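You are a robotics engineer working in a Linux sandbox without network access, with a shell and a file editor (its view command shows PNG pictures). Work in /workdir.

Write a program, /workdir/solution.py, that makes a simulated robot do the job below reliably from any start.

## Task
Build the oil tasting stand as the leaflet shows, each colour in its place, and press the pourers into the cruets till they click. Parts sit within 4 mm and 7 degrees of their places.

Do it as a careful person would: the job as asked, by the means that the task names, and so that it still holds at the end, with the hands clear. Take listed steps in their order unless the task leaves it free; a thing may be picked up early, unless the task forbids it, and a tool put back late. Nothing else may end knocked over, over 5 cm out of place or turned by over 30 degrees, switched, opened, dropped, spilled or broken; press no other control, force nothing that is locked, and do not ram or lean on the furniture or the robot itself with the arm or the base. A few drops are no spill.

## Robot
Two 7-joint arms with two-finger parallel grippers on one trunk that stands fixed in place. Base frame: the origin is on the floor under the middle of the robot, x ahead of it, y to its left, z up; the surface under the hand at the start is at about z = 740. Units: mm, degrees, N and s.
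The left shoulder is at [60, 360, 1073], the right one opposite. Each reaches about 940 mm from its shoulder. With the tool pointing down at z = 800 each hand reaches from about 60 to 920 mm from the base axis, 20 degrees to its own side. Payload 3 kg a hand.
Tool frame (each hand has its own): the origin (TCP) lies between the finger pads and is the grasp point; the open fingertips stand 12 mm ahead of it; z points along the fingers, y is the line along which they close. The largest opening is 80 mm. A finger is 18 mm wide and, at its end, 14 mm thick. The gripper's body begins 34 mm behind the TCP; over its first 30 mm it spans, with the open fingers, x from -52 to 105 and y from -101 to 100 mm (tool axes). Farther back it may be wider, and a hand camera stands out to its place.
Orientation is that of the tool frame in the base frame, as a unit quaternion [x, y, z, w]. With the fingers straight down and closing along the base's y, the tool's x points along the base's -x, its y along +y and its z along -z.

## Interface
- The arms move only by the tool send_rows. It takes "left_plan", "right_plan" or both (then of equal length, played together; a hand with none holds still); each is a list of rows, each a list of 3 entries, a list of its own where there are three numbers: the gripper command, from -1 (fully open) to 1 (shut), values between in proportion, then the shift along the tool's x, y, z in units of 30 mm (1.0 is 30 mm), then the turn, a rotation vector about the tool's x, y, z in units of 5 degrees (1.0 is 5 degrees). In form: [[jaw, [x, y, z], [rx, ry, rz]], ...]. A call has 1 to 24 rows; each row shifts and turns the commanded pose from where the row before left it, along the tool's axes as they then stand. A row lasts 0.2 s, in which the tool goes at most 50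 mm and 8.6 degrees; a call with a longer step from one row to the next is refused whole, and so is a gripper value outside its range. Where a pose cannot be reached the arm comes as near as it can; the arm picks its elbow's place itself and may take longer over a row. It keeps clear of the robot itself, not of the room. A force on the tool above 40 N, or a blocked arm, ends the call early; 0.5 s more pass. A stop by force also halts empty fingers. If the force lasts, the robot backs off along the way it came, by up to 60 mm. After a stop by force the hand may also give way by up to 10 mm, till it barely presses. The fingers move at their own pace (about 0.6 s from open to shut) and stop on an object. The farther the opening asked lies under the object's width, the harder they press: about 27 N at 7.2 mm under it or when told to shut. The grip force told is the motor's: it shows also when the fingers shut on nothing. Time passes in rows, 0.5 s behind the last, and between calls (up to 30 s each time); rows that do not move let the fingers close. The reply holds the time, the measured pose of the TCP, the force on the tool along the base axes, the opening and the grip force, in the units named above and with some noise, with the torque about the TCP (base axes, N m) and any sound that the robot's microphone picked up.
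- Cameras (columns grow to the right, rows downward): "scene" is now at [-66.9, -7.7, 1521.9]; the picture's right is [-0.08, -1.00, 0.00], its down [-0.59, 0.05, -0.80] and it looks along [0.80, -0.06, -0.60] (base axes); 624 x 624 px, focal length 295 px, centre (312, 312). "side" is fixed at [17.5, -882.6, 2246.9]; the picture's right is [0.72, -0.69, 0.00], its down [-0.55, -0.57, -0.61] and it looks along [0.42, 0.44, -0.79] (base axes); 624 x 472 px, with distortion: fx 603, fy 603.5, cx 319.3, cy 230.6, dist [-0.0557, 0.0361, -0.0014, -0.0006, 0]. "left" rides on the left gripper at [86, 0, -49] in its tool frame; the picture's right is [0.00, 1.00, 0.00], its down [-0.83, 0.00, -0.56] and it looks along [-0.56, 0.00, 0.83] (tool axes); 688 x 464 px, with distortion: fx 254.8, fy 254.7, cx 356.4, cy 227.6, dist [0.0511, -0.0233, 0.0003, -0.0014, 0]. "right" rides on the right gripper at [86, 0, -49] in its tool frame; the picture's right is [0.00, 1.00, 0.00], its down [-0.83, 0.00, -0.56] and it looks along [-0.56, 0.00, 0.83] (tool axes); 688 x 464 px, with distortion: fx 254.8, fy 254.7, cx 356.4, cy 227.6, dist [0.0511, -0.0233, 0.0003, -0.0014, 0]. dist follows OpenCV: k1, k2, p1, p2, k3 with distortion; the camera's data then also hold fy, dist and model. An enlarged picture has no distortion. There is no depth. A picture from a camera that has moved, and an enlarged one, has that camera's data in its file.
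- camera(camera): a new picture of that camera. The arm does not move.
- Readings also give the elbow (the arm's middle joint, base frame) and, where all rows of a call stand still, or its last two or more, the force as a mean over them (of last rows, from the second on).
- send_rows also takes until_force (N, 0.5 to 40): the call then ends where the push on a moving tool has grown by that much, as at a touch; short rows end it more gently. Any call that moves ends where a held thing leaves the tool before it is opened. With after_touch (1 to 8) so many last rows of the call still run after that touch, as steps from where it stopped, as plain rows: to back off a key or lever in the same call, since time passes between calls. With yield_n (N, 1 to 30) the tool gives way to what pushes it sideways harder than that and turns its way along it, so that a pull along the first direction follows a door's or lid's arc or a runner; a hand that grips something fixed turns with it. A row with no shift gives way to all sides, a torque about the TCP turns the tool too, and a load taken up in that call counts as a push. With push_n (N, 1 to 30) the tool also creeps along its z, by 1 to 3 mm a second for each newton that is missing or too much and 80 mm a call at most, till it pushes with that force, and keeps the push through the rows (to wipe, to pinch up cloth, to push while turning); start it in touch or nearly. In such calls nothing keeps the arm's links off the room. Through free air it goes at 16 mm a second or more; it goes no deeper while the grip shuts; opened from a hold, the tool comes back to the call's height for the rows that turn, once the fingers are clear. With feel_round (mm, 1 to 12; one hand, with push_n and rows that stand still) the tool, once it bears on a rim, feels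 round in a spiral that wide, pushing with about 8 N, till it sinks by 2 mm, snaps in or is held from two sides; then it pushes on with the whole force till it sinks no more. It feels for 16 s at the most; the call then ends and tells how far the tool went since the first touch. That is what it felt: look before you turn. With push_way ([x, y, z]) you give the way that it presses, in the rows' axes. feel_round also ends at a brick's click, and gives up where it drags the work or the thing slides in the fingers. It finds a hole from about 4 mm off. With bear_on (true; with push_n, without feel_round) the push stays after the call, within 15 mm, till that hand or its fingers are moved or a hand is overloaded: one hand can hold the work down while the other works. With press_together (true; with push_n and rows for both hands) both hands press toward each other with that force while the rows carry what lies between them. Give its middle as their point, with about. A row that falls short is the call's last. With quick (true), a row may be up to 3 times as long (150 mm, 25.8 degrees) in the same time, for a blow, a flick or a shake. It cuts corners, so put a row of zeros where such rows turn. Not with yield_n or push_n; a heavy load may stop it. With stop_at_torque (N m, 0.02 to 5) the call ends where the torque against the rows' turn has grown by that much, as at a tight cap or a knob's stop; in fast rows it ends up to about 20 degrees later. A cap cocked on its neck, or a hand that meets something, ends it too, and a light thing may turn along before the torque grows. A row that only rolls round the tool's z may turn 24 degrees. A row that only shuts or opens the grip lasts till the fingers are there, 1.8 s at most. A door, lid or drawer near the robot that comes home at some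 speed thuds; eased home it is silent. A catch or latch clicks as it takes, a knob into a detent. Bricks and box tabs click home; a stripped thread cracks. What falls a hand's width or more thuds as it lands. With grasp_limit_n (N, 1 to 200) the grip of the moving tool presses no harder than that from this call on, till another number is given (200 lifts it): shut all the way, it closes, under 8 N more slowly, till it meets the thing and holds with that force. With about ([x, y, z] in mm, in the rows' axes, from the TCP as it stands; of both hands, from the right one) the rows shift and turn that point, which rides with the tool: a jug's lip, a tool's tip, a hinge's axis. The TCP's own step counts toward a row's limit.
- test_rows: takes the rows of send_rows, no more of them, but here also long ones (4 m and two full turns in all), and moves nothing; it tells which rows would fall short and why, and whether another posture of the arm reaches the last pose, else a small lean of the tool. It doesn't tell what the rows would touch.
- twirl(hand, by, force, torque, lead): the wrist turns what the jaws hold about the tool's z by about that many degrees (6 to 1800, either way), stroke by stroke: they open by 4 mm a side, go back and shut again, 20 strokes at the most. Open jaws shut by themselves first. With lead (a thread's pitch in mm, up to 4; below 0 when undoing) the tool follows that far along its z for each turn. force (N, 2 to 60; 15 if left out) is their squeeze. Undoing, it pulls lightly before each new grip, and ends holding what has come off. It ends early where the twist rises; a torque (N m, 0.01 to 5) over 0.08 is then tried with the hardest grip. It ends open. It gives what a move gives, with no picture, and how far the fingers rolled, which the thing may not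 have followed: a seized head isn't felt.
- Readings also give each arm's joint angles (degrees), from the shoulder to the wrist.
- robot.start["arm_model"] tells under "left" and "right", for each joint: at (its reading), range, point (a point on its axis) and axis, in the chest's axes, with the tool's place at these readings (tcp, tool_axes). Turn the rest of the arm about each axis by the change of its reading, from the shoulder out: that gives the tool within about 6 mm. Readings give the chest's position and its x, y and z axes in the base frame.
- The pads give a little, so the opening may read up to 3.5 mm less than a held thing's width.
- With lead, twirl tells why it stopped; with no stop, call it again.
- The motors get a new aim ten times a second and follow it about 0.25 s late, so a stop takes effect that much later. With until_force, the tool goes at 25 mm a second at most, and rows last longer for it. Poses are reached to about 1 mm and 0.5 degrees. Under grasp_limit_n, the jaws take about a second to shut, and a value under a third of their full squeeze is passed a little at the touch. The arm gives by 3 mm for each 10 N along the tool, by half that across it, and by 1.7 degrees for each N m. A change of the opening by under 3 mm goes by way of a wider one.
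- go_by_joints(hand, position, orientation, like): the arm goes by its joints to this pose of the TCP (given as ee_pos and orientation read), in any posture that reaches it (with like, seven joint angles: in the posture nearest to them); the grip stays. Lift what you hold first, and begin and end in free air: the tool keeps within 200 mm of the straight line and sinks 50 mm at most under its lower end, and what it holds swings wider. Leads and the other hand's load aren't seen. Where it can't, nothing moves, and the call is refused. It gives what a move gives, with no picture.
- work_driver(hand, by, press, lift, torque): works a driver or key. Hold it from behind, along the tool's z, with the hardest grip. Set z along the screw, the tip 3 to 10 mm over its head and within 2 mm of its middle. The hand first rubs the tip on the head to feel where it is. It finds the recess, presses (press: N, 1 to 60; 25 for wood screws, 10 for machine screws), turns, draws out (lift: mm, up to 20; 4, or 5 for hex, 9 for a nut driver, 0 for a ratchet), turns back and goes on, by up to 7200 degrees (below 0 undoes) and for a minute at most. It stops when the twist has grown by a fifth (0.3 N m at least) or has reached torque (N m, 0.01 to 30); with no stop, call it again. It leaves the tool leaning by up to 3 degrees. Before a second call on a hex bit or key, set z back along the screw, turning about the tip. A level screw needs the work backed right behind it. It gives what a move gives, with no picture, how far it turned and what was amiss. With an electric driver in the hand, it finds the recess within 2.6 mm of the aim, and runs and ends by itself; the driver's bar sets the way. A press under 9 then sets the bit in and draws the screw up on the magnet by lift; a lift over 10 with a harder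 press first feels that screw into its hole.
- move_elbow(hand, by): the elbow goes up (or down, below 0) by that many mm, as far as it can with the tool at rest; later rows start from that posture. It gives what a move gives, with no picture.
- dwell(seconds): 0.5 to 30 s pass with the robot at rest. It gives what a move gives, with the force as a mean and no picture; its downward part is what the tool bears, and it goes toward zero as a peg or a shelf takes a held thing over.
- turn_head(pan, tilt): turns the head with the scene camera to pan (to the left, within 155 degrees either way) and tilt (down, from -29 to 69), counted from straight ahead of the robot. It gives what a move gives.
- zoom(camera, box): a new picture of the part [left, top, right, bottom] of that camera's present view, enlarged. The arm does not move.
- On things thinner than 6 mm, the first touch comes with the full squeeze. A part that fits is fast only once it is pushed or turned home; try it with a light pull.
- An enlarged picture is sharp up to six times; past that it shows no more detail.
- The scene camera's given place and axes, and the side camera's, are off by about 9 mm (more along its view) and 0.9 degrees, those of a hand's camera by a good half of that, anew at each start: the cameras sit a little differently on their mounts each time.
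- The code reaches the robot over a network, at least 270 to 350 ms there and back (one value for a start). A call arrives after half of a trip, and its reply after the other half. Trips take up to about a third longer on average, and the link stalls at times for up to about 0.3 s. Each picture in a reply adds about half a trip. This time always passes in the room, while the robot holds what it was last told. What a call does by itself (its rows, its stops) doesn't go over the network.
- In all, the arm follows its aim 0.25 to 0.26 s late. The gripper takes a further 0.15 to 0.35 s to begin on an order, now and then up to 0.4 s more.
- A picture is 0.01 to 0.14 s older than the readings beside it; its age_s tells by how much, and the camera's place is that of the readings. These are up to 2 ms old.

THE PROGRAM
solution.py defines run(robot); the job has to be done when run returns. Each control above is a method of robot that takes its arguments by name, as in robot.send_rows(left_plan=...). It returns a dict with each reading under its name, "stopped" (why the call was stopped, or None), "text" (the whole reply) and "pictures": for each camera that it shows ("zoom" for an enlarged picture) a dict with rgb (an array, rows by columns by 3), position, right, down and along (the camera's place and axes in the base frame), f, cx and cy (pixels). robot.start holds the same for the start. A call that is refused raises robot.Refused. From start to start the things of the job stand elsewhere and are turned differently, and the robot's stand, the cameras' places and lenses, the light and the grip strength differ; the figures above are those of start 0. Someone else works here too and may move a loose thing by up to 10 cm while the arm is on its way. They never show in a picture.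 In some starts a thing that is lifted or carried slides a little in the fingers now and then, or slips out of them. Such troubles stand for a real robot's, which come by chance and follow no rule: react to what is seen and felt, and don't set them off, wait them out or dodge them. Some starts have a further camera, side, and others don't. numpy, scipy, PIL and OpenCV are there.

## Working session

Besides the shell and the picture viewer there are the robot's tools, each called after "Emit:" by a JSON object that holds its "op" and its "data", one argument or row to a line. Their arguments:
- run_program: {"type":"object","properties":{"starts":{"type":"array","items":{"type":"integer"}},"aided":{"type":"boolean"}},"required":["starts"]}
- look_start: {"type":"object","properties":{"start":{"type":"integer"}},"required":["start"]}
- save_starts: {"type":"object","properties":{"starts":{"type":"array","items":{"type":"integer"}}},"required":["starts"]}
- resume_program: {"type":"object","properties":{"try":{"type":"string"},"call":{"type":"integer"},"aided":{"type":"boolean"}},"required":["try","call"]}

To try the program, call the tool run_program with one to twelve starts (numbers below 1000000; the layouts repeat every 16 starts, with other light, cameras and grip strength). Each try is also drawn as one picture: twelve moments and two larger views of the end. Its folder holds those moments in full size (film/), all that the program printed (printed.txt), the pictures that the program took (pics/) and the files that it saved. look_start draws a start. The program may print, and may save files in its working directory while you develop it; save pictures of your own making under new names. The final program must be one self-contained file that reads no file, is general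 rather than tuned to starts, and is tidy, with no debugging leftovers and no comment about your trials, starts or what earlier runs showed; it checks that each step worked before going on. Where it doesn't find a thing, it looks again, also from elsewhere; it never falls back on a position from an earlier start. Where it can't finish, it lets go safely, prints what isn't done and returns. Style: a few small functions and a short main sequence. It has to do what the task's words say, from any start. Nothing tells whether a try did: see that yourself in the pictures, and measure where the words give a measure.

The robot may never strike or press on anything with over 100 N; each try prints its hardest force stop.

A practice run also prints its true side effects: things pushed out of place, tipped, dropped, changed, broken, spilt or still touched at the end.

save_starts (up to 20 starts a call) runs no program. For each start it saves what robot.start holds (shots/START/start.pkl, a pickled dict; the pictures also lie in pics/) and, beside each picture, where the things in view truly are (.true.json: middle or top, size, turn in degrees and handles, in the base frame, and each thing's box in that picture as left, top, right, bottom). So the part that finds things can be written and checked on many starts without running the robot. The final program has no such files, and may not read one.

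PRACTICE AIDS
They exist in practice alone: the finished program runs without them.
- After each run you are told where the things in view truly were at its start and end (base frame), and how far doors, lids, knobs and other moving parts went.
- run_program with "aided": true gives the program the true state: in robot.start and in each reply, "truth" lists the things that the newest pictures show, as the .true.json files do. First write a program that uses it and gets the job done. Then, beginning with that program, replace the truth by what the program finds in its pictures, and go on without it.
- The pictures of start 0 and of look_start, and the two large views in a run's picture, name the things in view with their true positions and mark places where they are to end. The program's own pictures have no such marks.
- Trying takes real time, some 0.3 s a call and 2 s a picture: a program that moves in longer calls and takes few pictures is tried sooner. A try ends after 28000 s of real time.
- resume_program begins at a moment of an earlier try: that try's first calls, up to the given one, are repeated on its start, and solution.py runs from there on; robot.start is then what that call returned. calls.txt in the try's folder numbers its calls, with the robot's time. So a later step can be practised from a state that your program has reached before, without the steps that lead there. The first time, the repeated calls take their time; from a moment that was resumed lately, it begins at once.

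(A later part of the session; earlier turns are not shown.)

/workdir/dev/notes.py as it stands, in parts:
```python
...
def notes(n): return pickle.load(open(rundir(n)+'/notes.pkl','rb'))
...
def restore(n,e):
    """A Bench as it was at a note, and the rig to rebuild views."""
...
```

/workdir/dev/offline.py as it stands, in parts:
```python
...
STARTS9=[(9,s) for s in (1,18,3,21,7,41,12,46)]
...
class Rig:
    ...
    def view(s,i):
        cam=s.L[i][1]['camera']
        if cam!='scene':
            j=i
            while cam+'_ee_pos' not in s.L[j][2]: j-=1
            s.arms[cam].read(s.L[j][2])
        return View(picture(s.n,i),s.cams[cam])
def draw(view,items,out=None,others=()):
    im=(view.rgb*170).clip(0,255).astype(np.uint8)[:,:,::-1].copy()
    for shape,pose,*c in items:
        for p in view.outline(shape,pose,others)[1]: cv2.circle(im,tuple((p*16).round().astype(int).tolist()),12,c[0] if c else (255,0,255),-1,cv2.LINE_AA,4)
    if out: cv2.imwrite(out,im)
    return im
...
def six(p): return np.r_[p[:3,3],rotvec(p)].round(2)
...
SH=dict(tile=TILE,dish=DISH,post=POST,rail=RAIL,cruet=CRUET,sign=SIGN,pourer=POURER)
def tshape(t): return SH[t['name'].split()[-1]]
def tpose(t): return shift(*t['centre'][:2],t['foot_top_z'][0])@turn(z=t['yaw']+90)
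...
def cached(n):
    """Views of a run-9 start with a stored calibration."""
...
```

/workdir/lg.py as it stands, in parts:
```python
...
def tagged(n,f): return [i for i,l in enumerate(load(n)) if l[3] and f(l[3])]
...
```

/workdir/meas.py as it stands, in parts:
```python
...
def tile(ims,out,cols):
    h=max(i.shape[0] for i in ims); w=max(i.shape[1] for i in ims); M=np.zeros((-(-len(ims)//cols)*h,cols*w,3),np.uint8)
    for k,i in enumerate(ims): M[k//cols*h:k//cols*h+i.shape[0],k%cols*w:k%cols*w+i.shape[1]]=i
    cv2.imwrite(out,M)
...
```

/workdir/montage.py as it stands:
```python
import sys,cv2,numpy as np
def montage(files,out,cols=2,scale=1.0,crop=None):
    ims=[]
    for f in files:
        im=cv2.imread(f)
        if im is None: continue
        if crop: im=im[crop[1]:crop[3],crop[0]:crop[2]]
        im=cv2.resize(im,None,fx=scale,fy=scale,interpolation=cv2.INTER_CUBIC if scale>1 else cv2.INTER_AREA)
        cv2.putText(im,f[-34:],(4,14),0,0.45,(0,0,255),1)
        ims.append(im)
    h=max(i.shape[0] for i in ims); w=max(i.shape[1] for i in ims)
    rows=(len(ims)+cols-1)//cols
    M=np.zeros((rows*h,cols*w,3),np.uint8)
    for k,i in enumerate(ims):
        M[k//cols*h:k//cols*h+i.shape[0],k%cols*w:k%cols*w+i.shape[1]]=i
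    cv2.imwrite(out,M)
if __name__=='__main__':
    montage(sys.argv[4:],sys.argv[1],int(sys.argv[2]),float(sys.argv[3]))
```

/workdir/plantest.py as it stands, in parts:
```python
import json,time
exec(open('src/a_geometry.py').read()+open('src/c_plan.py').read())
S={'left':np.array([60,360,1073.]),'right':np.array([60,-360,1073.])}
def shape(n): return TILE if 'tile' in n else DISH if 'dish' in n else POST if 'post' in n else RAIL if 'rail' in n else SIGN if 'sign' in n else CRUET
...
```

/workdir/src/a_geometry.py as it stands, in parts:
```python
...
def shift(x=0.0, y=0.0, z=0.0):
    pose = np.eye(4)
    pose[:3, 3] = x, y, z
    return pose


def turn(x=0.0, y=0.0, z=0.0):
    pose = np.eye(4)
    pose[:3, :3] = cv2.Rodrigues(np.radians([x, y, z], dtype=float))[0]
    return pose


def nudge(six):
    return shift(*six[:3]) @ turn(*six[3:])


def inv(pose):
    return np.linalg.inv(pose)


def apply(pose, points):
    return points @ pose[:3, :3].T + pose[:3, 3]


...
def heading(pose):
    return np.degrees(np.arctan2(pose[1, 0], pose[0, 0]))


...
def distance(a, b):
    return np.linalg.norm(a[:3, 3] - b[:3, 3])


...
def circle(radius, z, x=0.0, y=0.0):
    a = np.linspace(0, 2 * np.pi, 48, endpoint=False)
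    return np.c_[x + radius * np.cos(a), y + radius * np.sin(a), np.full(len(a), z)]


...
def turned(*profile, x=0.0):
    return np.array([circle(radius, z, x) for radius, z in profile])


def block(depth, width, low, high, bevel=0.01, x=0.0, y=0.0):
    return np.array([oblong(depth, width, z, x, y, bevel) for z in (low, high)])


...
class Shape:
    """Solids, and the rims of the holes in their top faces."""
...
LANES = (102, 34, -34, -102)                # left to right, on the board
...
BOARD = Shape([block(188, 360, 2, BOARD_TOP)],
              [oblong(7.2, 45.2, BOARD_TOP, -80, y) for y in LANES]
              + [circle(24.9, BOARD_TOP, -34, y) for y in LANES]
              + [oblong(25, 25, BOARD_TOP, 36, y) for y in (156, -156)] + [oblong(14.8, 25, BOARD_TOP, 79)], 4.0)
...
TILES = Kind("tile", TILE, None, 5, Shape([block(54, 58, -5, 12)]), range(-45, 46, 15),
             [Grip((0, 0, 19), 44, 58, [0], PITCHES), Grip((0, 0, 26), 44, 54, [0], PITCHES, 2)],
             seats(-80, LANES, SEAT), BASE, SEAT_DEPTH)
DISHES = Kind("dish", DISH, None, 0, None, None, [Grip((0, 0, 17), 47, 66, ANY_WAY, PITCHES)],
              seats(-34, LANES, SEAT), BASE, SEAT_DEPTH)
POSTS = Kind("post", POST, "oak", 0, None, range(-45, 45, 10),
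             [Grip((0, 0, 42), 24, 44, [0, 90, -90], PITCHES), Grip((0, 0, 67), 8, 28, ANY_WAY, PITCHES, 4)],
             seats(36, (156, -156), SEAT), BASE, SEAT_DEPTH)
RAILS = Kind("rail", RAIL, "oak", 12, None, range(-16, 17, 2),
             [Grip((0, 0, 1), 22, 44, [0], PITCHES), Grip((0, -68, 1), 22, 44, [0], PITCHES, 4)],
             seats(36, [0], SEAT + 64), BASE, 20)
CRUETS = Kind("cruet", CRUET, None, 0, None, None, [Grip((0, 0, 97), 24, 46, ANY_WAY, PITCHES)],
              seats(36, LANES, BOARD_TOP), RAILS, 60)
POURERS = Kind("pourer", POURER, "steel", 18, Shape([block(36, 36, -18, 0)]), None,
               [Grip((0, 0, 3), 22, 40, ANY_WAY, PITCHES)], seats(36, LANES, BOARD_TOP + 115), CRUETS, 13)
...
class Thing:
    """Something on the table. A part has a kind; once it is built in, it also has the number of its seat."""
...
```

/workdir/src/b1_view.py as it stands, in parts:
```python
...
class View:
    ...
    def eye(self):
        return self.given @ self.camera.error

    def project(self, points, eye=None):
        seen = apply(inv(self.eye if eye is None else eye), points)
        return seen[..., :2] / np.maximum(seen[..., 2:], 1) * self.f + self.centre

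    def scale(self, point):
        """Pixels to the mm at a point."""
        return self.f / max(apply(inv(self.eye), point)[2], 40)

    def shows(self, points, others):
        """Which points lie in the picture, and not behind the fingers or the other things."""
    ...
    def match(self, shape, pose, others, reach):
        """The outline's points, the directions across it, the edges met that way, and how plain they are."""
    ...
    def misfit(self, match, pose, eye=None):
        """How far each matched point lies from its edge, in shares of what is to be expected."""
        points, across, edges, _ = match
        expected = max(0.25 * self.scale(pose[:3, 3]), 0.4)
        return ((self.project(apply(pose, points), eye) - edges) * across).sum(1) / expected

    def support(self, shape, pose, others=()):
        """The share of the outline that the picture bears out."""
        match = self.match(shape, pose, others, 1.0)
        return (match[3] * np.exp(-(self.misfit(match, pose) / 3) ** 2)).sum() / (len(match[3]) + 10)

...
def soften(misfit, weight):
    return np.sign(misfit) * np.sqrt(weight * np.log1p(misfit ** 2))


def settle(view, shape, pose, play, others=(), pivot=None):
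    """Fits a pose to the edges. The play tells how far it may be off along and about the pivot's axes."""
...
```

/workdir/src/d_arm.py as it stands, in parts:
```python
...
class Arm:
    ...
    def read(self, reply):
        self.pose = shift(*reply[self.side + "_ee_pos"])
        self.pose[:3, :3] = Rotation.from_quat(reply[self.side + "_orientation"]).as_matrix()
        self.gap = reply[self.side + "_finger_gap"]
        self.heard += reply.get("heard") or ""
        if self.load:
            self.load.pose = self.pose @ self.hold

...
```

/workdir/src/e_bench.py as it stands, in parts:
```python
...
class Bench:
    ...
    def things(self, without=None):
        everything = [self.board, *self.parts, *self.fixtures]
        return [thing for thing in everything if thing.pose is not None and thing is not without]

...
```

```bash
cd /workdir && export OMP_NUM_THREADS=1 OPENBLAS_NUM_THREADS=1; cat > dev/t_bias2.py <<'EOF'
from offline import *
for n in STARTS9[int(sys.argv[1])::2]:
    r=cached(n); V=[r.view(i) for i in tagged(n,lambda t:t['tag']=='board')]; b=r.board
    M=[v.match(BOARD,settle(v,BOARD,b,(1,1,1,.2,.2,.2)),(),.8) for v in V]; cams=[r.cams['left'],r.cams['right']]
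    def res(x,free,zfix):
        B=shift(x[0],x[1],740 if zfix else x[2])@turn(z=x[3]); out=[]
        for v,m in zip(V,M):
            k=cams.index(v.camera); q=x[16+5*k:21+5*k]*free
            s=apply(inv(v.given@nudge(x[4+6*k:10+6*k]))@B,m[0]); u=s[:,:2]/s[:,2:]
            u=u*(1+q[3]/100*(u**2).sum(1,keepdims=True))
            px=u*v.f*(1+q[0]/100)*(1,1+q[4]/100)+v.centre+q[1:3]
            out.append(((px-m[2])*m[1]).sum(1)/max(.25*v.scale(B[:3,3]),.4)*m[3])
        return np.concatenate(out+[x[4:16]/np.tile([5,5,5,.5,.5,.5],2),x[16:]/3])
    x0=np.r_[b[:3,3],heading(b),six(cams[0].error),six(cams[1].error),np.zeros(10)]
    for free,zfix in(([0]*5,0),([1,0,0,0,0],0),([1,1,1,0,0],0),([1]*5,0),([1]*5,1)):
        s=least_squares(res,x0,args=(np.array(free),zfix),loss='cauchy',max_nfev=25)
        print(n,sum(free),zfix,round(s.cost),s.x[:4].round(2),s.x[16:].round(2),flush=True)
    print(len(V),[round(v.f,1) for v in V],V[0].centre,V[0].size)
EOF
(python3 dev/t_bias2.py 0 > v/o0.txt &  python3 dev/t_bias2.py 1 > v/o1.txt; wait); cat v/o0.txt v/o1.txt
```

```text
(9, 1) 0 0 821 [718.47 -50.32 738.69   0.1 ] [0. 0. 0. 0. 0. 0. 0. 0. 0. 0.]
(9, 1) 1 0 806 [718.47 -50.3  738.84   0.09] [-0.2   0.    0.    0.    0.   -0.69  0.    0.    0.    0.  ]
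(9, 1) 3 0 801 [718.48 -50.27 738.84   0.1 ] [-0.19  0.28  0.59  0.   -0.   -0.73 -0.41 -0.02  0.    0.  ]
(9, 1) 5 0 797 [718.47 -50.32 738.82   0.07] [-0.09  0.2   0.66  0.1  -0.03 -0.74 -0.39 -0.02  0.01  0.01]
(9, 1) 5 1 930 [ 718.61  -50.21 1152.59    0.04] [-0.91  0.59  0.14  0.05  0.02 -1.67 -0.3  -1.29  0.03 -0.02]
6 [232.6, 232.6, 232.6, 232.6, 232.6, 232.6] [362.2 222.2] [688 459]
(9, 3) 0 0 828 [718.34 -50.2  739.    -0.03] [0. 0. 0. 0. 0. 0. 0. 0. 0. 0.]
(9, 3) 1 0 819 [718.34 -50.2  739.12  -0.03] [-0.41  0.    0.    0.    0.   -0.37  0.    0.    0.    0.  ]
(9, 3) 3 0 811 [718.36 -50.21 739.15  -0.03] [-0.45  0.71  0.04 -0.    0.   -0.43 -0.46 -0.09  0.    0.  ]
(9, 3) 5 0 794 [718.32 -50.19 739.11  -0.02] [-0.43  0.63 -0.09  0.15  0.08 -0.32 -0.34  0.06  0.11 -0.07]
(9, 3) 5 1 892 [718.34 -50.2  752.85  -0.02] [-1.17  0.87 -0.53  0.11  0.12 -1.08 -0.67 -0.45  0.06 -0.06]
6 [232.6, 232.6, 232.6, 232.6, 232.6, 232.6] [362.2 222.2] [688 459]
(9, 7) 0 0 972 [719.3  -50.35 738.51   0.03] [0. 0. 0. 0. 0. 0. 0. 0. 0. 0.]
(9, 7) 1 0 965 [719.29 -50.34 738.55   0.01] [ 0.19  0.    0.    0.    0.   -0.53  0.    0.    0.    0.  ]
(9, 7) 3 0 945 [719.3  -50.26 738.58   0.03] [ 0.22  0.36  0.89 -0.    0.   -0.77 -0.59 -0.83  0.    0.  ]
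(9, 7) 5 0 938 [719.27 -50.29 738.56   0.02] [ 0.31  0.28  1.08  0.07 -0.07 -0.78 -0.54 -0.96  0.09  0.06]
(9, 7) 5 1 1121 [719.44 -50.17 621.38  -0.04] [-0.62  0.77  0.63  0.04 -0.02 -2.07 -0.63 -2.28  0.1   0.05]
6 [232.6, 232.6, 232.6, 232.6, 232.6, 232.6] [362.2 222.2] [688 459]
(9, 12) 0 0 834 [719.48 -50.57 737.99   0.06] [0. 0. 0. 0. 0. 0. 0. 0. 0. 0.]
(9, 12) 1 0 830 [719.48 -50.58 738.07   0.05] [-0.19 -0.    0.    0.    0.   -0.33  0.    0.    0.    0.  ]
(9, 12) 3 0 823 [719.5  -50.56 738.11   0.06] [-0.22  0.43  0.07 -0.   -0.   -0.46 -0.39 -0.46  0.    0.  ]
(9, 12) 5 0 805 [719.48 -50.54 738.1    0.07] [-0.21  0.36  0.    0.11  0.06 -0.5  -0.34 -0.73  0.2   0.13]
(9, 12) 5 1 1162 [ 719.67  -50.41 1161.59    0.06] [-1.73  0.96 -0.83  0.04  0.12 -2.47 -0.88 -2.57  0.18  0.19]
6 [232.6, 232.6, 232.6, 232.6, 232.6, 232.6] [362.2 222.2] [688 459]
(9, 18) 0 0 1022 [719.29 -50.84 738.36  -0.25] [0. 0. 0. 0. 0. 0. 0. 0. 0. 0.]
(9, 18) 1 0 1020 [719.3  -50.83 738.42  -0.25] [-0.22  0.    0.    0.    0.   -0.16  0.    0.    0.    0.  ]
(9, 18) 3 0 1011 [719.3  -50.87 738.45  -0.26] [-0.34  0.8  -0.23 -0.    0.   -0.17 -0.03  0.22  0.    0.  ]
(9, 18) 5 0 1001 [719.28 -50.91 738.44  -0.29] [-0.31  0.73 -0.43  0.18  0.09 -0.17 -0.02  0.3   0.03 -0.02]
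(9, 18) 5 1 1210 [719.49 -50.96 620.17  -0.26] [-1.32  0.58 -1.81  0.2   0.1  -1.35 -0.79 -0.27 -0.01  0.01]
6 [232.6, 232.6, 232.6, 232.6, 232.6, 232.6] [362.2 222.2] [688 459]
(9, 21) 0 0 688 [718.76 -50.06 738.65   0.14] [0. 0. 0. 0. 0. 0. 0. 0. 0. 0.]
(9, 21) 1 0 687 [718.77 -50.06 738.69   0.14] [-0.12 -0.    0.    0.    0.   -0.15  0.    0.    0.    0.  ]
(9, 21) 3 0 679 [718.77 -50.   738.71   0.15] [-0.11  0.33  0.54  0.    0.   -0.28 -0.18 -0.6   0.    0.  ]
(9, 21) 5 0 671 [718.76 -50.02 738.7    0.14] [-0.06  0.31  0.61  0.07 -0.01 -0.34 -0.19 -0.83  0.1   0.1 ]
(9, 21) 5 1 854 [718.9  -49.93 710.46   0.1 ] [-1.    0.7  -0.18  0.04  0.04 -1.45 -0.38 -2.27  0.07  0.11]
6 [232.6, 232.6, 232.6, 232.6, 232.6, 232.6] [362.2 222.2] [688 459]
(9, 41) 0 0 808 [718.57 -50.28 738.53   0.1 ] [0. 0. 0. 0. 0. 0. 0. 0. 0. 0.]
(9, 41) 1 0 799 [718.57 -50.28 738.65   0.09] [-0.26  0.    0.    0.    0.   -0.47  0.    0.    0.    0.  ]
(9, 41) 3 0 795 [718.57 -50.29 738.67   0.09] [-0.32  0.52  0.06  0.    0.   -0.48 -0.28  0.18  0.    0.  ]
(9, 41) 5 0 789 [718.57 -50.32 738.64   0.07] [-0.25  0.4   0.01  0.13  0.03 -0.48 -0.27  0.16  0.05  0.03]
(9, 41) 5 1 990 [718.69 -50.27 735.88   0.04] [-1.23  0.82 -0.52  0.03  0.07 -1.5  -0.43 -1.    0.04  0.01]
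6 [232.6, 232.6, 232.6, 232.6, 232.6, 232.6] [362.2 222.2] [688 459]
(9, 46) 0 0 746 [719.72 -50.59 738.08  -0.08] [0. 0. 0. 0. 0. 0. 0. 0. 0. 0.]
(9, 46) 1 0 745 [719.72 -50.58 738.07  -0.08] [ 0.12 -0.    0.    0.    0.   -0.05  0.    0.    0.    0.  ]
(9, 46) 3 0 742 [719.72 -50.57 738.07  -0.08] [ 0.11  0.3   0.32  0.    0.   -0.06  0.38 -0.33  0.    0.  ]
(9, 46) 5 0 722 [719.73 -50.57 738.06  -0.08] [ 0.09  0.32  0.18  0.09  0.09 -0.08  0.27 -0.57  0.12  0.15]
(9, 46) 5 1 1129 [719.95 -50.73 895.31   0.  ] [-1.58  0.17 -1.84  0.06  0.03 -1.56 -0.44 -1.58  0.1   0.27]
6 [232.6, 232.6, 232.6, 232.6, 232.6, 232.6] [362.2 222.2] [688 459]
```

```bash
cd /workdir && export OMP_NUM_THREADS=1 OPENBLAS_NUM_THREADS=1; cat > dev/t_bias3.py <<'EOF'
from offline import *
for n in STARTS9[int(sys.argv[1])::2]:
    r=cached(n); V=[r.view(i) for i in tagged(n,lambda t:t['tag']=='board')]+r.V[3:]; b=r.board
    T=r.L[0][2]['truth']; th=[Thing(tshape(t),tpose(t)) for t in T if t['name'].split()[-1] in SH]+[Thing(BOARD,b)]
    out=f'{n} board {b[2,3]-740:.1f}'
    for t,o in zip([t for t in T if t['name'].split()[-1] in SH],th):
        k=t['name'].split()[-1]
        if k not in('rail','post','dish'): continue
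        oth=[x for x in th if x is not o]; vs=[v for v in V if v.shows(apply(o.pose,o.shape.core),oth).mean()>.6]
        if len(vs)<3: continue
        p=o.pose
        for reach in(2.5,1.5,1,1):
            M=[v.match(o.shape,p,oth,reach) for v in vs]
            s=least_squares(lambda x:np.concatenate([soften(v.misfit(m,shift(*x[:3])@p@turn(z=x[3])),m[3]) for v,m in zip(vs,M)]+[x*.1]),np.zeros(4))
            p=shift(*s.x[:3])@p@turn(z=s.x[3])
        out+=f' | {k}{len(vs)} {(p-o.pose)[:3,3].round(1)}'
    print(out,flush=True)
EOF
(python3 dev/t_bias3.py 0 > v/o0.txt &  python3 dev/t_bias3.py 1 > v/o1.txt; wait); cat v/o0.txt v/o1.txt; python3 lg.py "print([t for t in load((10,0))[0][2]['truth'] if 'dish' not in t['name']][:6])"
```

```text
(9, 1) board -1.3 | post4 [-0.3  0.1 -0.2] | rail5 [-0.4 -0.  -1.5] | dish5 [-0.2 -1.2 -0.4] | dish5 [-0.4 -1.4 -0.2] | dish3 [-0.1  2.1  1.3]
(9, 3) board -1.0 | rail5 [-0.6 -0.6 -0.8] | dish5 [-0.7 -1.1 -0.1] | dish4 [-1.  -0.8 -0.2] | dish3 [-2.3  1.4  1.6] | dish4 [-1.   0.6  0.7]
(9, 7) board -1.5 | post6 [-0.5  0.1  0.5] | rail5 [ 1.  -0.1 -1.4] | dish5 [ 0.7 -0.2 -0.6] | dish6 [ 0.5 -0.4 -0.3] | dish3 [-0.8  2.6  1.7] | dish4 [ 0.6 -0.6 -0.6]
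(9, 12) board -2.0 | post5 [ 0.8  0.6 -1.1] | rail6 [ 0.9 -0.  -1.8] | dish5 [ 0.2 -0.2 -0.3] | dish5 [ 1.4 -0.7 -0.6] | dish5 [0.6 2.3 0.4] | dish5 [ 1.1 -0.2 -0.4]
(9, 18) board -1.6 | post5 [ 1.1 -2.2  0.3] | post3 [ 0.  -1.6  0.3] | rail4 [-0.  -1.1 -1.6] | dish5 [-1.2 -0.9 -0. ] | dish4 [-0.9 -1.5 -0.4] | dish3 [-1.9 -0.6  0.6]
(9, 21) board -1.4 | post4 [-0.9 -0.1  0.9] | rail6 [ 0.2  0.4 -1.3] | dish5 [-0.1 -0.3 -0. ] | dish6 [ 0.6 -0.2 -0.3] | dish3 [ 0.6  0.2 -0.1]
(9, 41) board -1.5 | post6 [-1.3 -0.3  0.7] | rail6 [-0.1 -0.6 -1.5] | dish5 [ 0.2 -0.7 -0.4] | dish6 [-0.8 -1.  -0.6] | dish3 [-0.9  0.9  0.5] | dish4 [ 0.1 -0.6 -0. ]
(9, 46) board -1.9 | post3 [ 0.9  0.  -0.4] | post3 [-0.2  0.1  0.5] | rail6 [ 0.5 -0.3 -1.7] | dish5 [ 0.2 -0.4 -0.8] | dish5 [ 0.7  0.2 -0.6] | dish3 [0.1 0.8 0.3]
[{'name': 'oak post', 'centre': [848.0, 141.0, 782.0], 'size': [24.0, 24.0, 85.0], 'yaw': -98.0, 'tilt': 0, 'foot_top_z': [740.0, 825.0]}, {'name': 'oak post', 'centre': [883.0, -281.0, 782.0], 'size': [24.0, 24.0, 85.0], 'yaw': -118.0, 'tilt': 0, 'foot_top_z': [740.0, 825.0]}, {'name': 'cruet rail', 'centre': [883.0, -76.0, 757.0], 'size': [344.0, 58.0, 10.0], 'yaw': -92.0, 'tilt': 0, 'foot_top_z': [752.0, 762.0]}, {'name': 'lemon oil cruet', 'centre': [827.0, 255.0, 797.0], 'size': [44.0, 44.0, 115.0], 'yaw': -85.0, 'tilt': 0, 'foot_top_z': [740.0, 855.0]}, {'name': 'lemon tile', 'centre': [740.0, -465.0, 765.0], 'size': [44.0, 6.0, 40.0], 'yaw': -90.0, 'tilt': 0, 'foot_top_z': [745.0, 785.0]}, {'name': 'basil oil cruet', 'centre': [668.0, 295.0, 797.0], 'size': [44.0, 44.0, 115.0], 'yaw': -106.0, 'tilt': 0, 'foot_top_z': [740.0, 855.0]}]
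```

```bash
cd /workdir && export OMP_NUM_THREADS=1 OPENBLAS_NUM_THREADS=1; cat > dev/t_dims2.py <<'EOF'
"""Coordinate search on shape dimensions over logged close views, with true heights."""
from notes import *
MODELS=dict(
 cruet=(lambda p:Shape([turned((p[0]-1,0),(p[0],1),(p[0],p[1]),(p[2],p[3]),(p[4],p[5])),turned((p[4],p[5]),(p[4],p[6]))],[circle(p[7],p[6])]),[21.7,75,19.6,84.5,12,96,115,6.8],[.3,2,.5,1.5,.3,1,.5,.3],CRUETS),
 pourer=(lambda p:Shape([turned((6,-13),(6,0)),turned((p[0],0),(p[0],p[1])),turned((p[2],p[1]),(p[3],p[4]))],step=1.5),[11.1,12.3,4.2,2.1,44],[.3,.6,.3,.3,1],POURERS),
 post=(lambda p:Shape([block(p[0],p[0],0,p[1],.5),turned((p[2],p[1]),(p[2],p[3]),(2.8,p[4]-1),(1,p[4]))]),[24,64,4,81,84.5],[.3,.5,.3,.5,.5],POSTS),
 rail=(lambda p:Shape([block(p[0],p[1],p[2],p[3])],[circle(p[4],p[3],0,y) for y in LANES]+[circle(p[5],p[3],0,y) for y in(156,-156)],4.0),[57.2,344,0,9,23.3,4.8],[.3,.6,.5,.4,.2,.3],RAILS),
 dish=(lambda p:Shape([turned((p[0]-1.5,0),(p[0],1.5),(p[0],p[1]),(p[2],p[3]))],[circle(p[4],p[3])]),[24.2,28.3,22.9,29.4,20.7],[.2,.4,.3,.4,.3],DISHES),
 tile=(lambda p:Shape([block(p[0],p[1],0,p[2])]),[6,43.1,40],[.3,.3,.5],TILES))
def data(name):
    out=[]
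    for n in[(10,s) for s in(0,17,35,52)]:
        for e in notes(n):
            if e['name'].endswith(name) and e['tag'] in('pre','hold','after') and e['pose'] is not None:
                b=restore(n,e); v=b.rig.view(e['call']); dz=740-b.table
                me=min((t for t in b.parts if t.pose is not None and t.kind.name==name),key=lambda t:distance(t.pose,e['pose']))
                oth=[Thing(t.shape,shift(z=dz)@t.pose) for t in b.things(me)]
                out.append([v,shift(z=dz*(e['tag']!='hold'))@e['pose'],oth,e['tag']])
    return out[:36]
for name in sys.argv[1:]:
    make,p,step,kind=MODELS[name]; D=data(name); p=np.array(p,float); sp=1 if kind.yaws else 0
    for rnd in range(4):
        sh=make(p)
        for d in D: d[1]=settle(d[0],sh,d[1],(2,2,2,1,1,sp) if d[3]=='hold' else (6 if rnd==0 and d[3]=='pre' else 2,)*2+(0,0,0,sp),d[2])
        def score(q): s=make(q); return np.array([d[0].support(s,d[1],d[2]) for d in D])
        s=score(p); print(name,len(D),p,{t:round(np.mean([x for x,d in zip(s,D) if d[3]==t]),2) for t in('pre','hold','after')},flush=True)
        if rnd==3: break
        for k in range(len(p)):
            c=[p+np.eye(len(p))[k]*step[k]*j for j in(-2,-1,0,1,2)]; p=c[int(np.argmax([score(q).mean() for q in c]))]
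    ims=[]
    for t in('pre','hold','after'):
        for d in[d for d in D if d[3]==t][:2]:
            im=draw(d[0],[(sh,d[1])],others=d[2]); px=d[0].project(apply(d[1],sh.corners)); c=((px.min(0)+px.max(0))/2).clip(0,680); h=max((px.max(0)-px.min(0)).max()/2+10,40)
            ims.append(cv2.resize(cv2.getRectSubPix(im,(int(2*h),int(2*h)),tuple(map(float,c))),(300,300),interpolation=cv2.INTER_CUBIC))
    cv2.imwrite(f'v/dim_{name}.png',np.hstack(ims+[ims[0]*0]*(6-len(ims))))
EOF
(python3 dev/t_dims2.py cruet post tile > v/o0.txt 2>&1 &  python3 dev/t_dims2.py pourer rail dish > v/o1.txt 2>&1; wait); cat v/o0.txt v/o1.txt; rm -f v/a.png; python3 -c "
import cv2,numpy as np
cv2.imwrite('v/a.png',np.vstack([cv2.imread(f'v/dim_{n}.png') for n in 'cruet pourer post rail dish'.split()]))"
```

```text
cruet 26 [ 21.7  75.   19.6  84.5  12.   96.  115.    6.8] {'pre': np.float64(0.39), 'hold': np.float64(0.56), 'after': np.float64(0.56)}
cruet 26 [ 21.7  73.   19.1  84.5  12.   96.  115.    6.8] {'pre': np.float64(0.41), 'hold': np.float64(0.56), 'after': np.float64(0.59)}
cruet 26 [ 21.7  73.   19.1  84.5  12.   96.  115.    6.8] {'pre': np.float64(0.41), 'hold': np.float64(0.56), 'after': np.float64(0.59)}
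cruet 26 [ 21.7  73.   19.1  84.5  12.   96.  115.    6.8] {'pre': np.float64(0.41), 'hold': np.float64(0.56), 'after': np.float64(0.59)}
post 22 [24.  64.   4.  81.  84.5] {'pre': np.float64(0.64), 'hold': np.float64(0.63), 'after': np.float64(0.7)}
post 22 [24.  63.5  4.  81.  83.5] {'pre': np.float64(0.66), 'hold': np.float64(0.64), 'after': np.float64(0.7)}
post 22 [24.  63.5  4.  81.  83.5] {'pre': np.float64(0.66), 'hold': np.float64(0.65), 'after': np.float64(0.7)}
post 22 [24.  63.5  4.  81.  83.5] {'pre': np.float64(0.66), 'hold': np.float64(0.65), 'after': np.float64(0.7)}
tile 36 [ 6.  43.1 40. ] {'pre': np.float64(0.62), 'hold': np.float64(0.83), 'after': np.float64(0.75)}
tile 36 [ 5.7 43.1 40. ] {'pre': np.float64(0.66), 'hold': np.float64(0.86), 'after': np.float64(0.79)}
tile 36 [ 5.7 42.8 40. ] {'pre': np.float64(0.72), 'hold': np.float64(0.86), 'after': np.float64(0.81)}
tile 36 [ 5.4 42.8 40. ] {'pre': np.float64(0.75), 'hold': np.float64(0.85), 'after': np.float64(0.82)}
pourer 14 [11.1 12.3  4.2  2.1 44. ] {'pre': np.float64(0.55), 'hold': np.float64(0.6), 'after': np.float64(0.76)}
pourer 14 [11.1 12.3  4.2  2.1 44. ] {'pre': np.float64(0.54), 'hold': np.float64(0.61), 'after': np.float64(0.76)}
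pourer 14 [11.1 12.3  4.2  2.1 44. ] {'pre': np.float64(0.55), 'hold': np.float64(0.62), 'after': np.float64(0.76)}
pourer 14 [11.1 12.3  4.2  2.1 44. ] {'pre': np.float64(0.55), 'hold': np.float64(0.62), 'after': np.float64(0.76)}
rail 11 [ 57.2 344.    0.    9.   23.3   4.8] {'pre': np.float64(0.59), 'hold': np.float64(0.74), 'after': np.float64(0.52)}
rail 11 [ 56.9 345.2  -1.    9.   23.3   4.8] {'pre': np.float64(0.61), 'hold': np.float64(0.76), 'after': np.float64(0.52)}
rail 11 [ 56.9 345.8  -2.    9.   23.3   4.8] {'pre': np.float64(0.62), 'hold': np.float64(0.78), 'after': np.float64(0.52)}
rail 11 [ 56.9 345.8  -3.    9.   23.3   4.8] {'pre': np.float64(0.62), 'hold': np.float64(0.8), 'after': np.float64(0.54)}
dish 36 [24.2 28.3 22.9 29.4 20.7] {'pre': np.float64(0.52), 'hold': np.float64(0.78), 'after': np.float64(0.68)}
dish 36 [24.2 28.3 22.9 29.  20.7] {'pre': np.float64(0.55), 'hold': np.float64(0.81), 'after': np.float64(0.7)}
dish 36 [24.  28.3 23.2 28.6 20.4] {'pre': np.float64(0.74), 'hold': np.float64(0.83), 'after': np.float64(0.88)}
dish 36 [24.  28.3 22.6 28.6 20.4] {'pre': np.float64(0.74), 'hold': np.float64(0.83), 'after': np.float64(0.88)}
```

View /workdir/v/a.png

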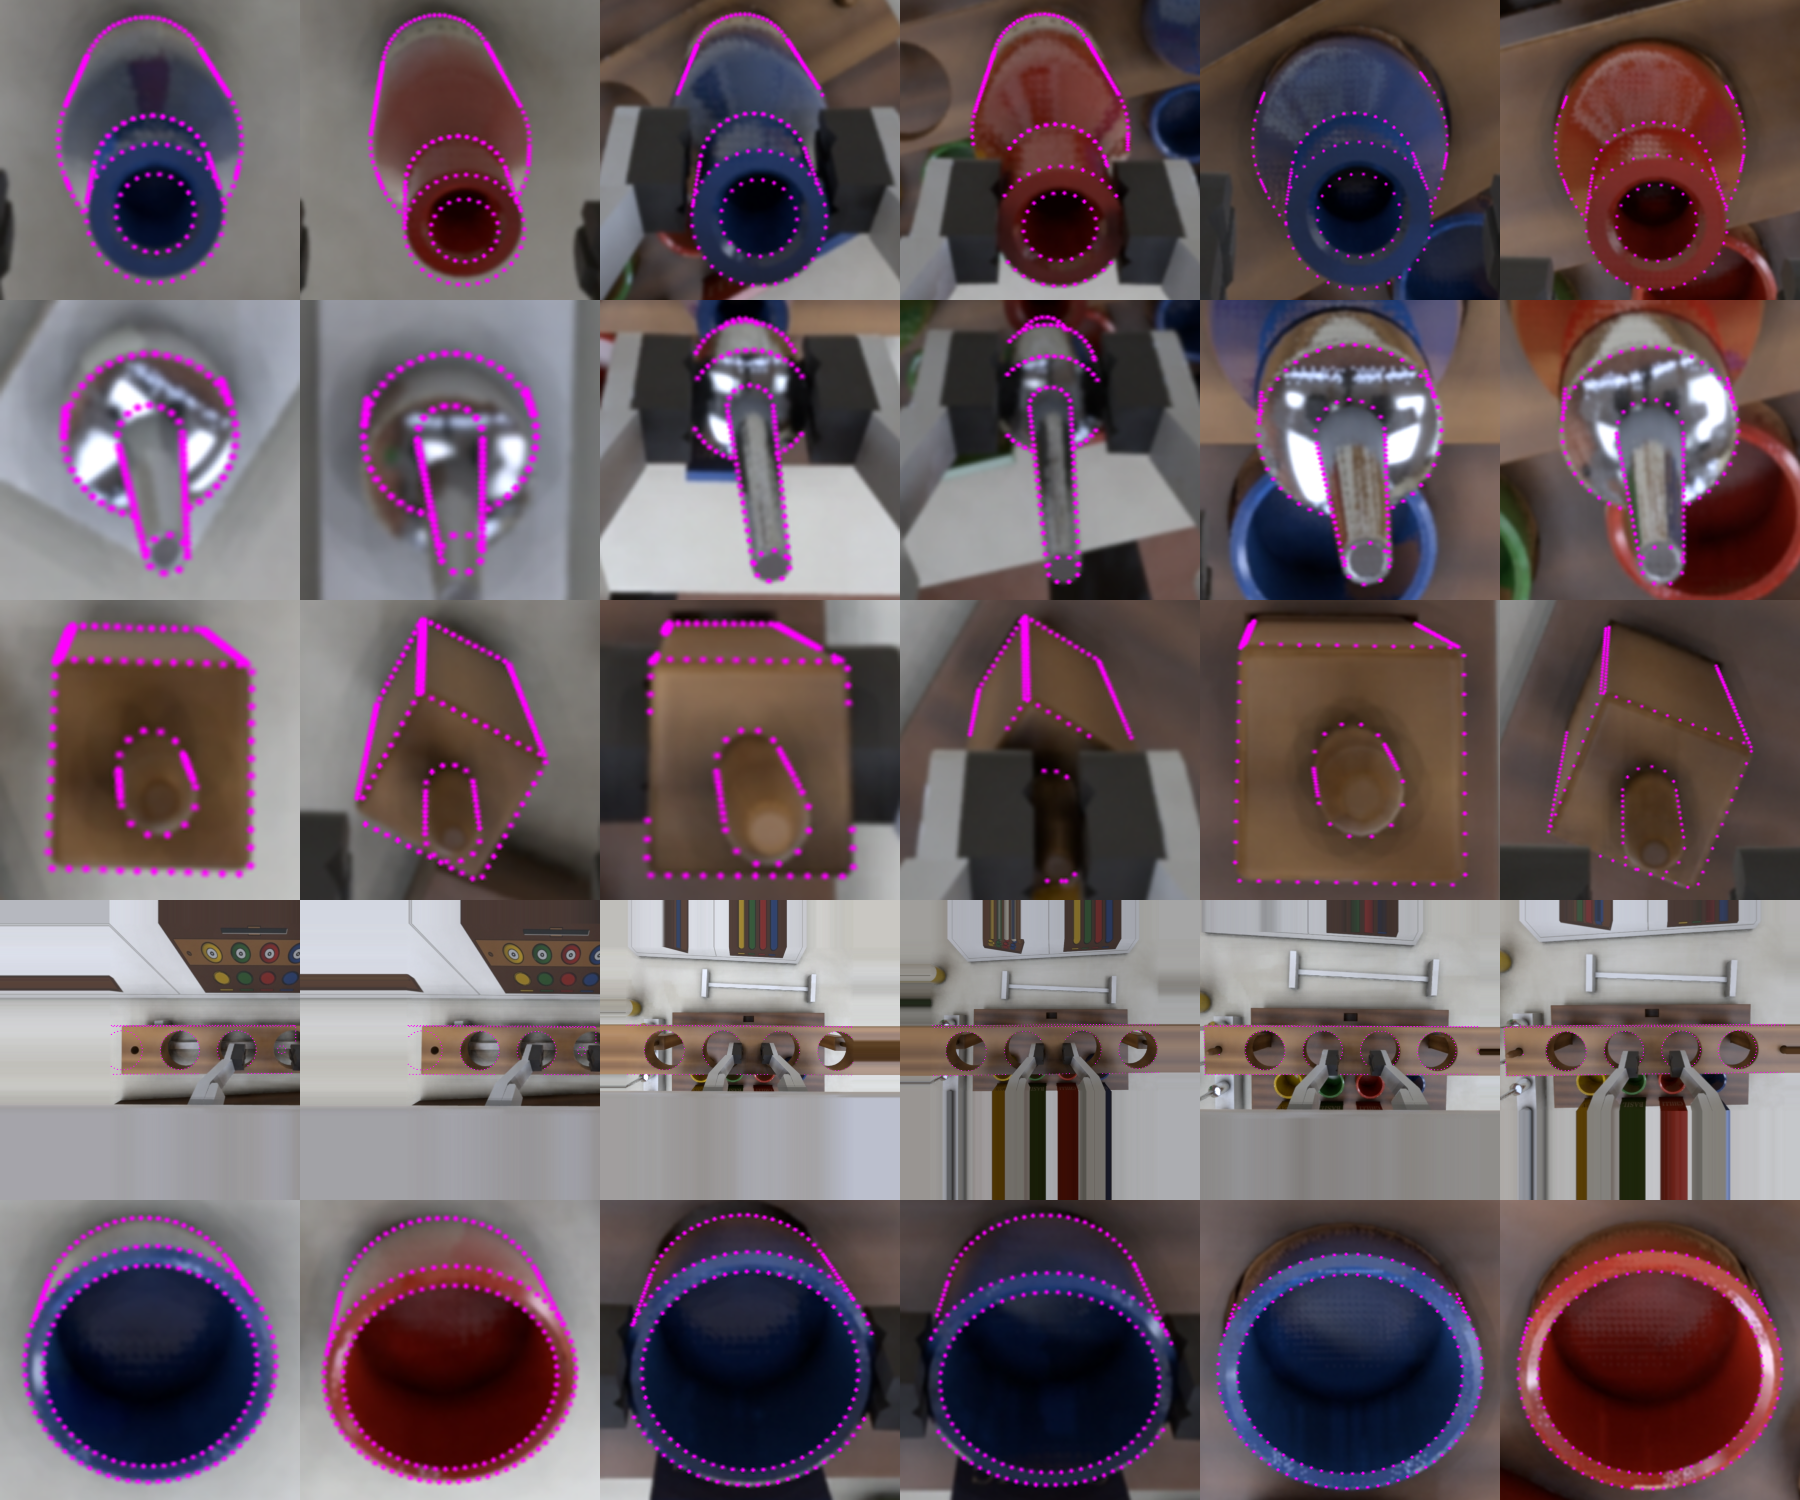

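```bash
cd /workdir && export OMP_NUM_THREADS=1 OPENBLAS_NUM_THREADS=1; python3 - <<'EOF'
import re
s=open('src/a_geometry.py').read()
s=s.replace('Shape([block(36, 36, -18, 0)])','Shape([block(36, 36, -18, -2)])')
open('src/a_geometry.py','w').write(s)
s=open('dev/t_dims2.py').read()
s=re.sub(r" cruet=.*\n"," cruet=(lambda p:Shape([turned((p[0]-1,0),(p[0],1),(p[0],p[1]),(p[2],p[3]),(9,p[5])),turned((p[4],88),(p[4],p[6]))],[circle(p[7],p[6])]),[22,76,20,84,12,100,114,7],[.2,1.5,.4,1,.2,1,.5,.3],CRUETS),\n",s)
s=re.sub(r" pourer=.*\n"," pourer=(lambda p:Shape([turned((p[5],-13),(p[5],1)),turned((p[0],p[6]),(p[0],p[1])),turned((p[2],p[1]-1),(p[3],p[4]))],step=1.5),[11.1,12.3,4.2,2.1,44,6,0.5],[.2,.5,.3,.3,1,.3,.5],POURERS),\n",s)
open('dev/t_dims2.py','w').write(s)
EOF
(python3 dev/t_dims2.py cruet > v/o0.txt 2>&1 &  python3 dev/t_dims2.py pourer > v/o1.txt 2>&1; wait); cat v/o0.txt v/o1.txt; rm -f v/a.png; python3 -c "
import cv2,numpy as np
cv2.imwrite('v/a.png',np.vstack([cv2.imread(f'v/dim_{n}.png') for n in 'cruet pourer'.split()]))"
```

```text
cruet 26 [ 22.  76.  20.  84.  12. 100. 114.   7.] {'pre': np.float64(0.36), 'hold': np.float64(0.56), 'after': np.float64(0.57)}
cruet 26 [ 22.   73.   19.2  84.   12.  101.  114.    7. ] {'pre': np.float64(0.4), 'hold': np.float64(0.59), 'after': np.float64(0.69)}
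cruet 26 [ 22.   71.5  19.2  84.   12.  101.  114.    7. ] {'pre': np.float64(0.41), 'hold': np.float64(0.6), 'after': np.float64(0.68)}
cruet 26 [ 22.   71.5  19.2  84.   12.  101.  114.    7. ] {'pre': np.float64(0.41), 'hold': np.float64(0.6), 'after': np.float64(0.68)}
pourer 14 [11.1 12.3  4.2  2.1 44.   6.   0.5] {'pre': np.float64(0.55), 'hold': np.float64(0.61), 'after': np.float64(0.77)}
pourer 14 [11.1 12.3  4.2  2.1 44.   6.  -0.5] {'pre': np.float64(0.55), 'hold': np.float64(0.65), 'after': np.float64(0.76)}
pourer 14 [11.1 12.3  4.5  2.1 44.   5.7 -1. ] {'pre': np.float64(0.57), 'hold': np.float64(0.64), 'after': np.float64(0.77)}
pourer 14 [11.1 12.3  4.5  2.1 44.   6.  -1. ] {'pre': np.float64(0.57), 'hold': np.float64(0.65), 'after': np.float64(0.77)}
```

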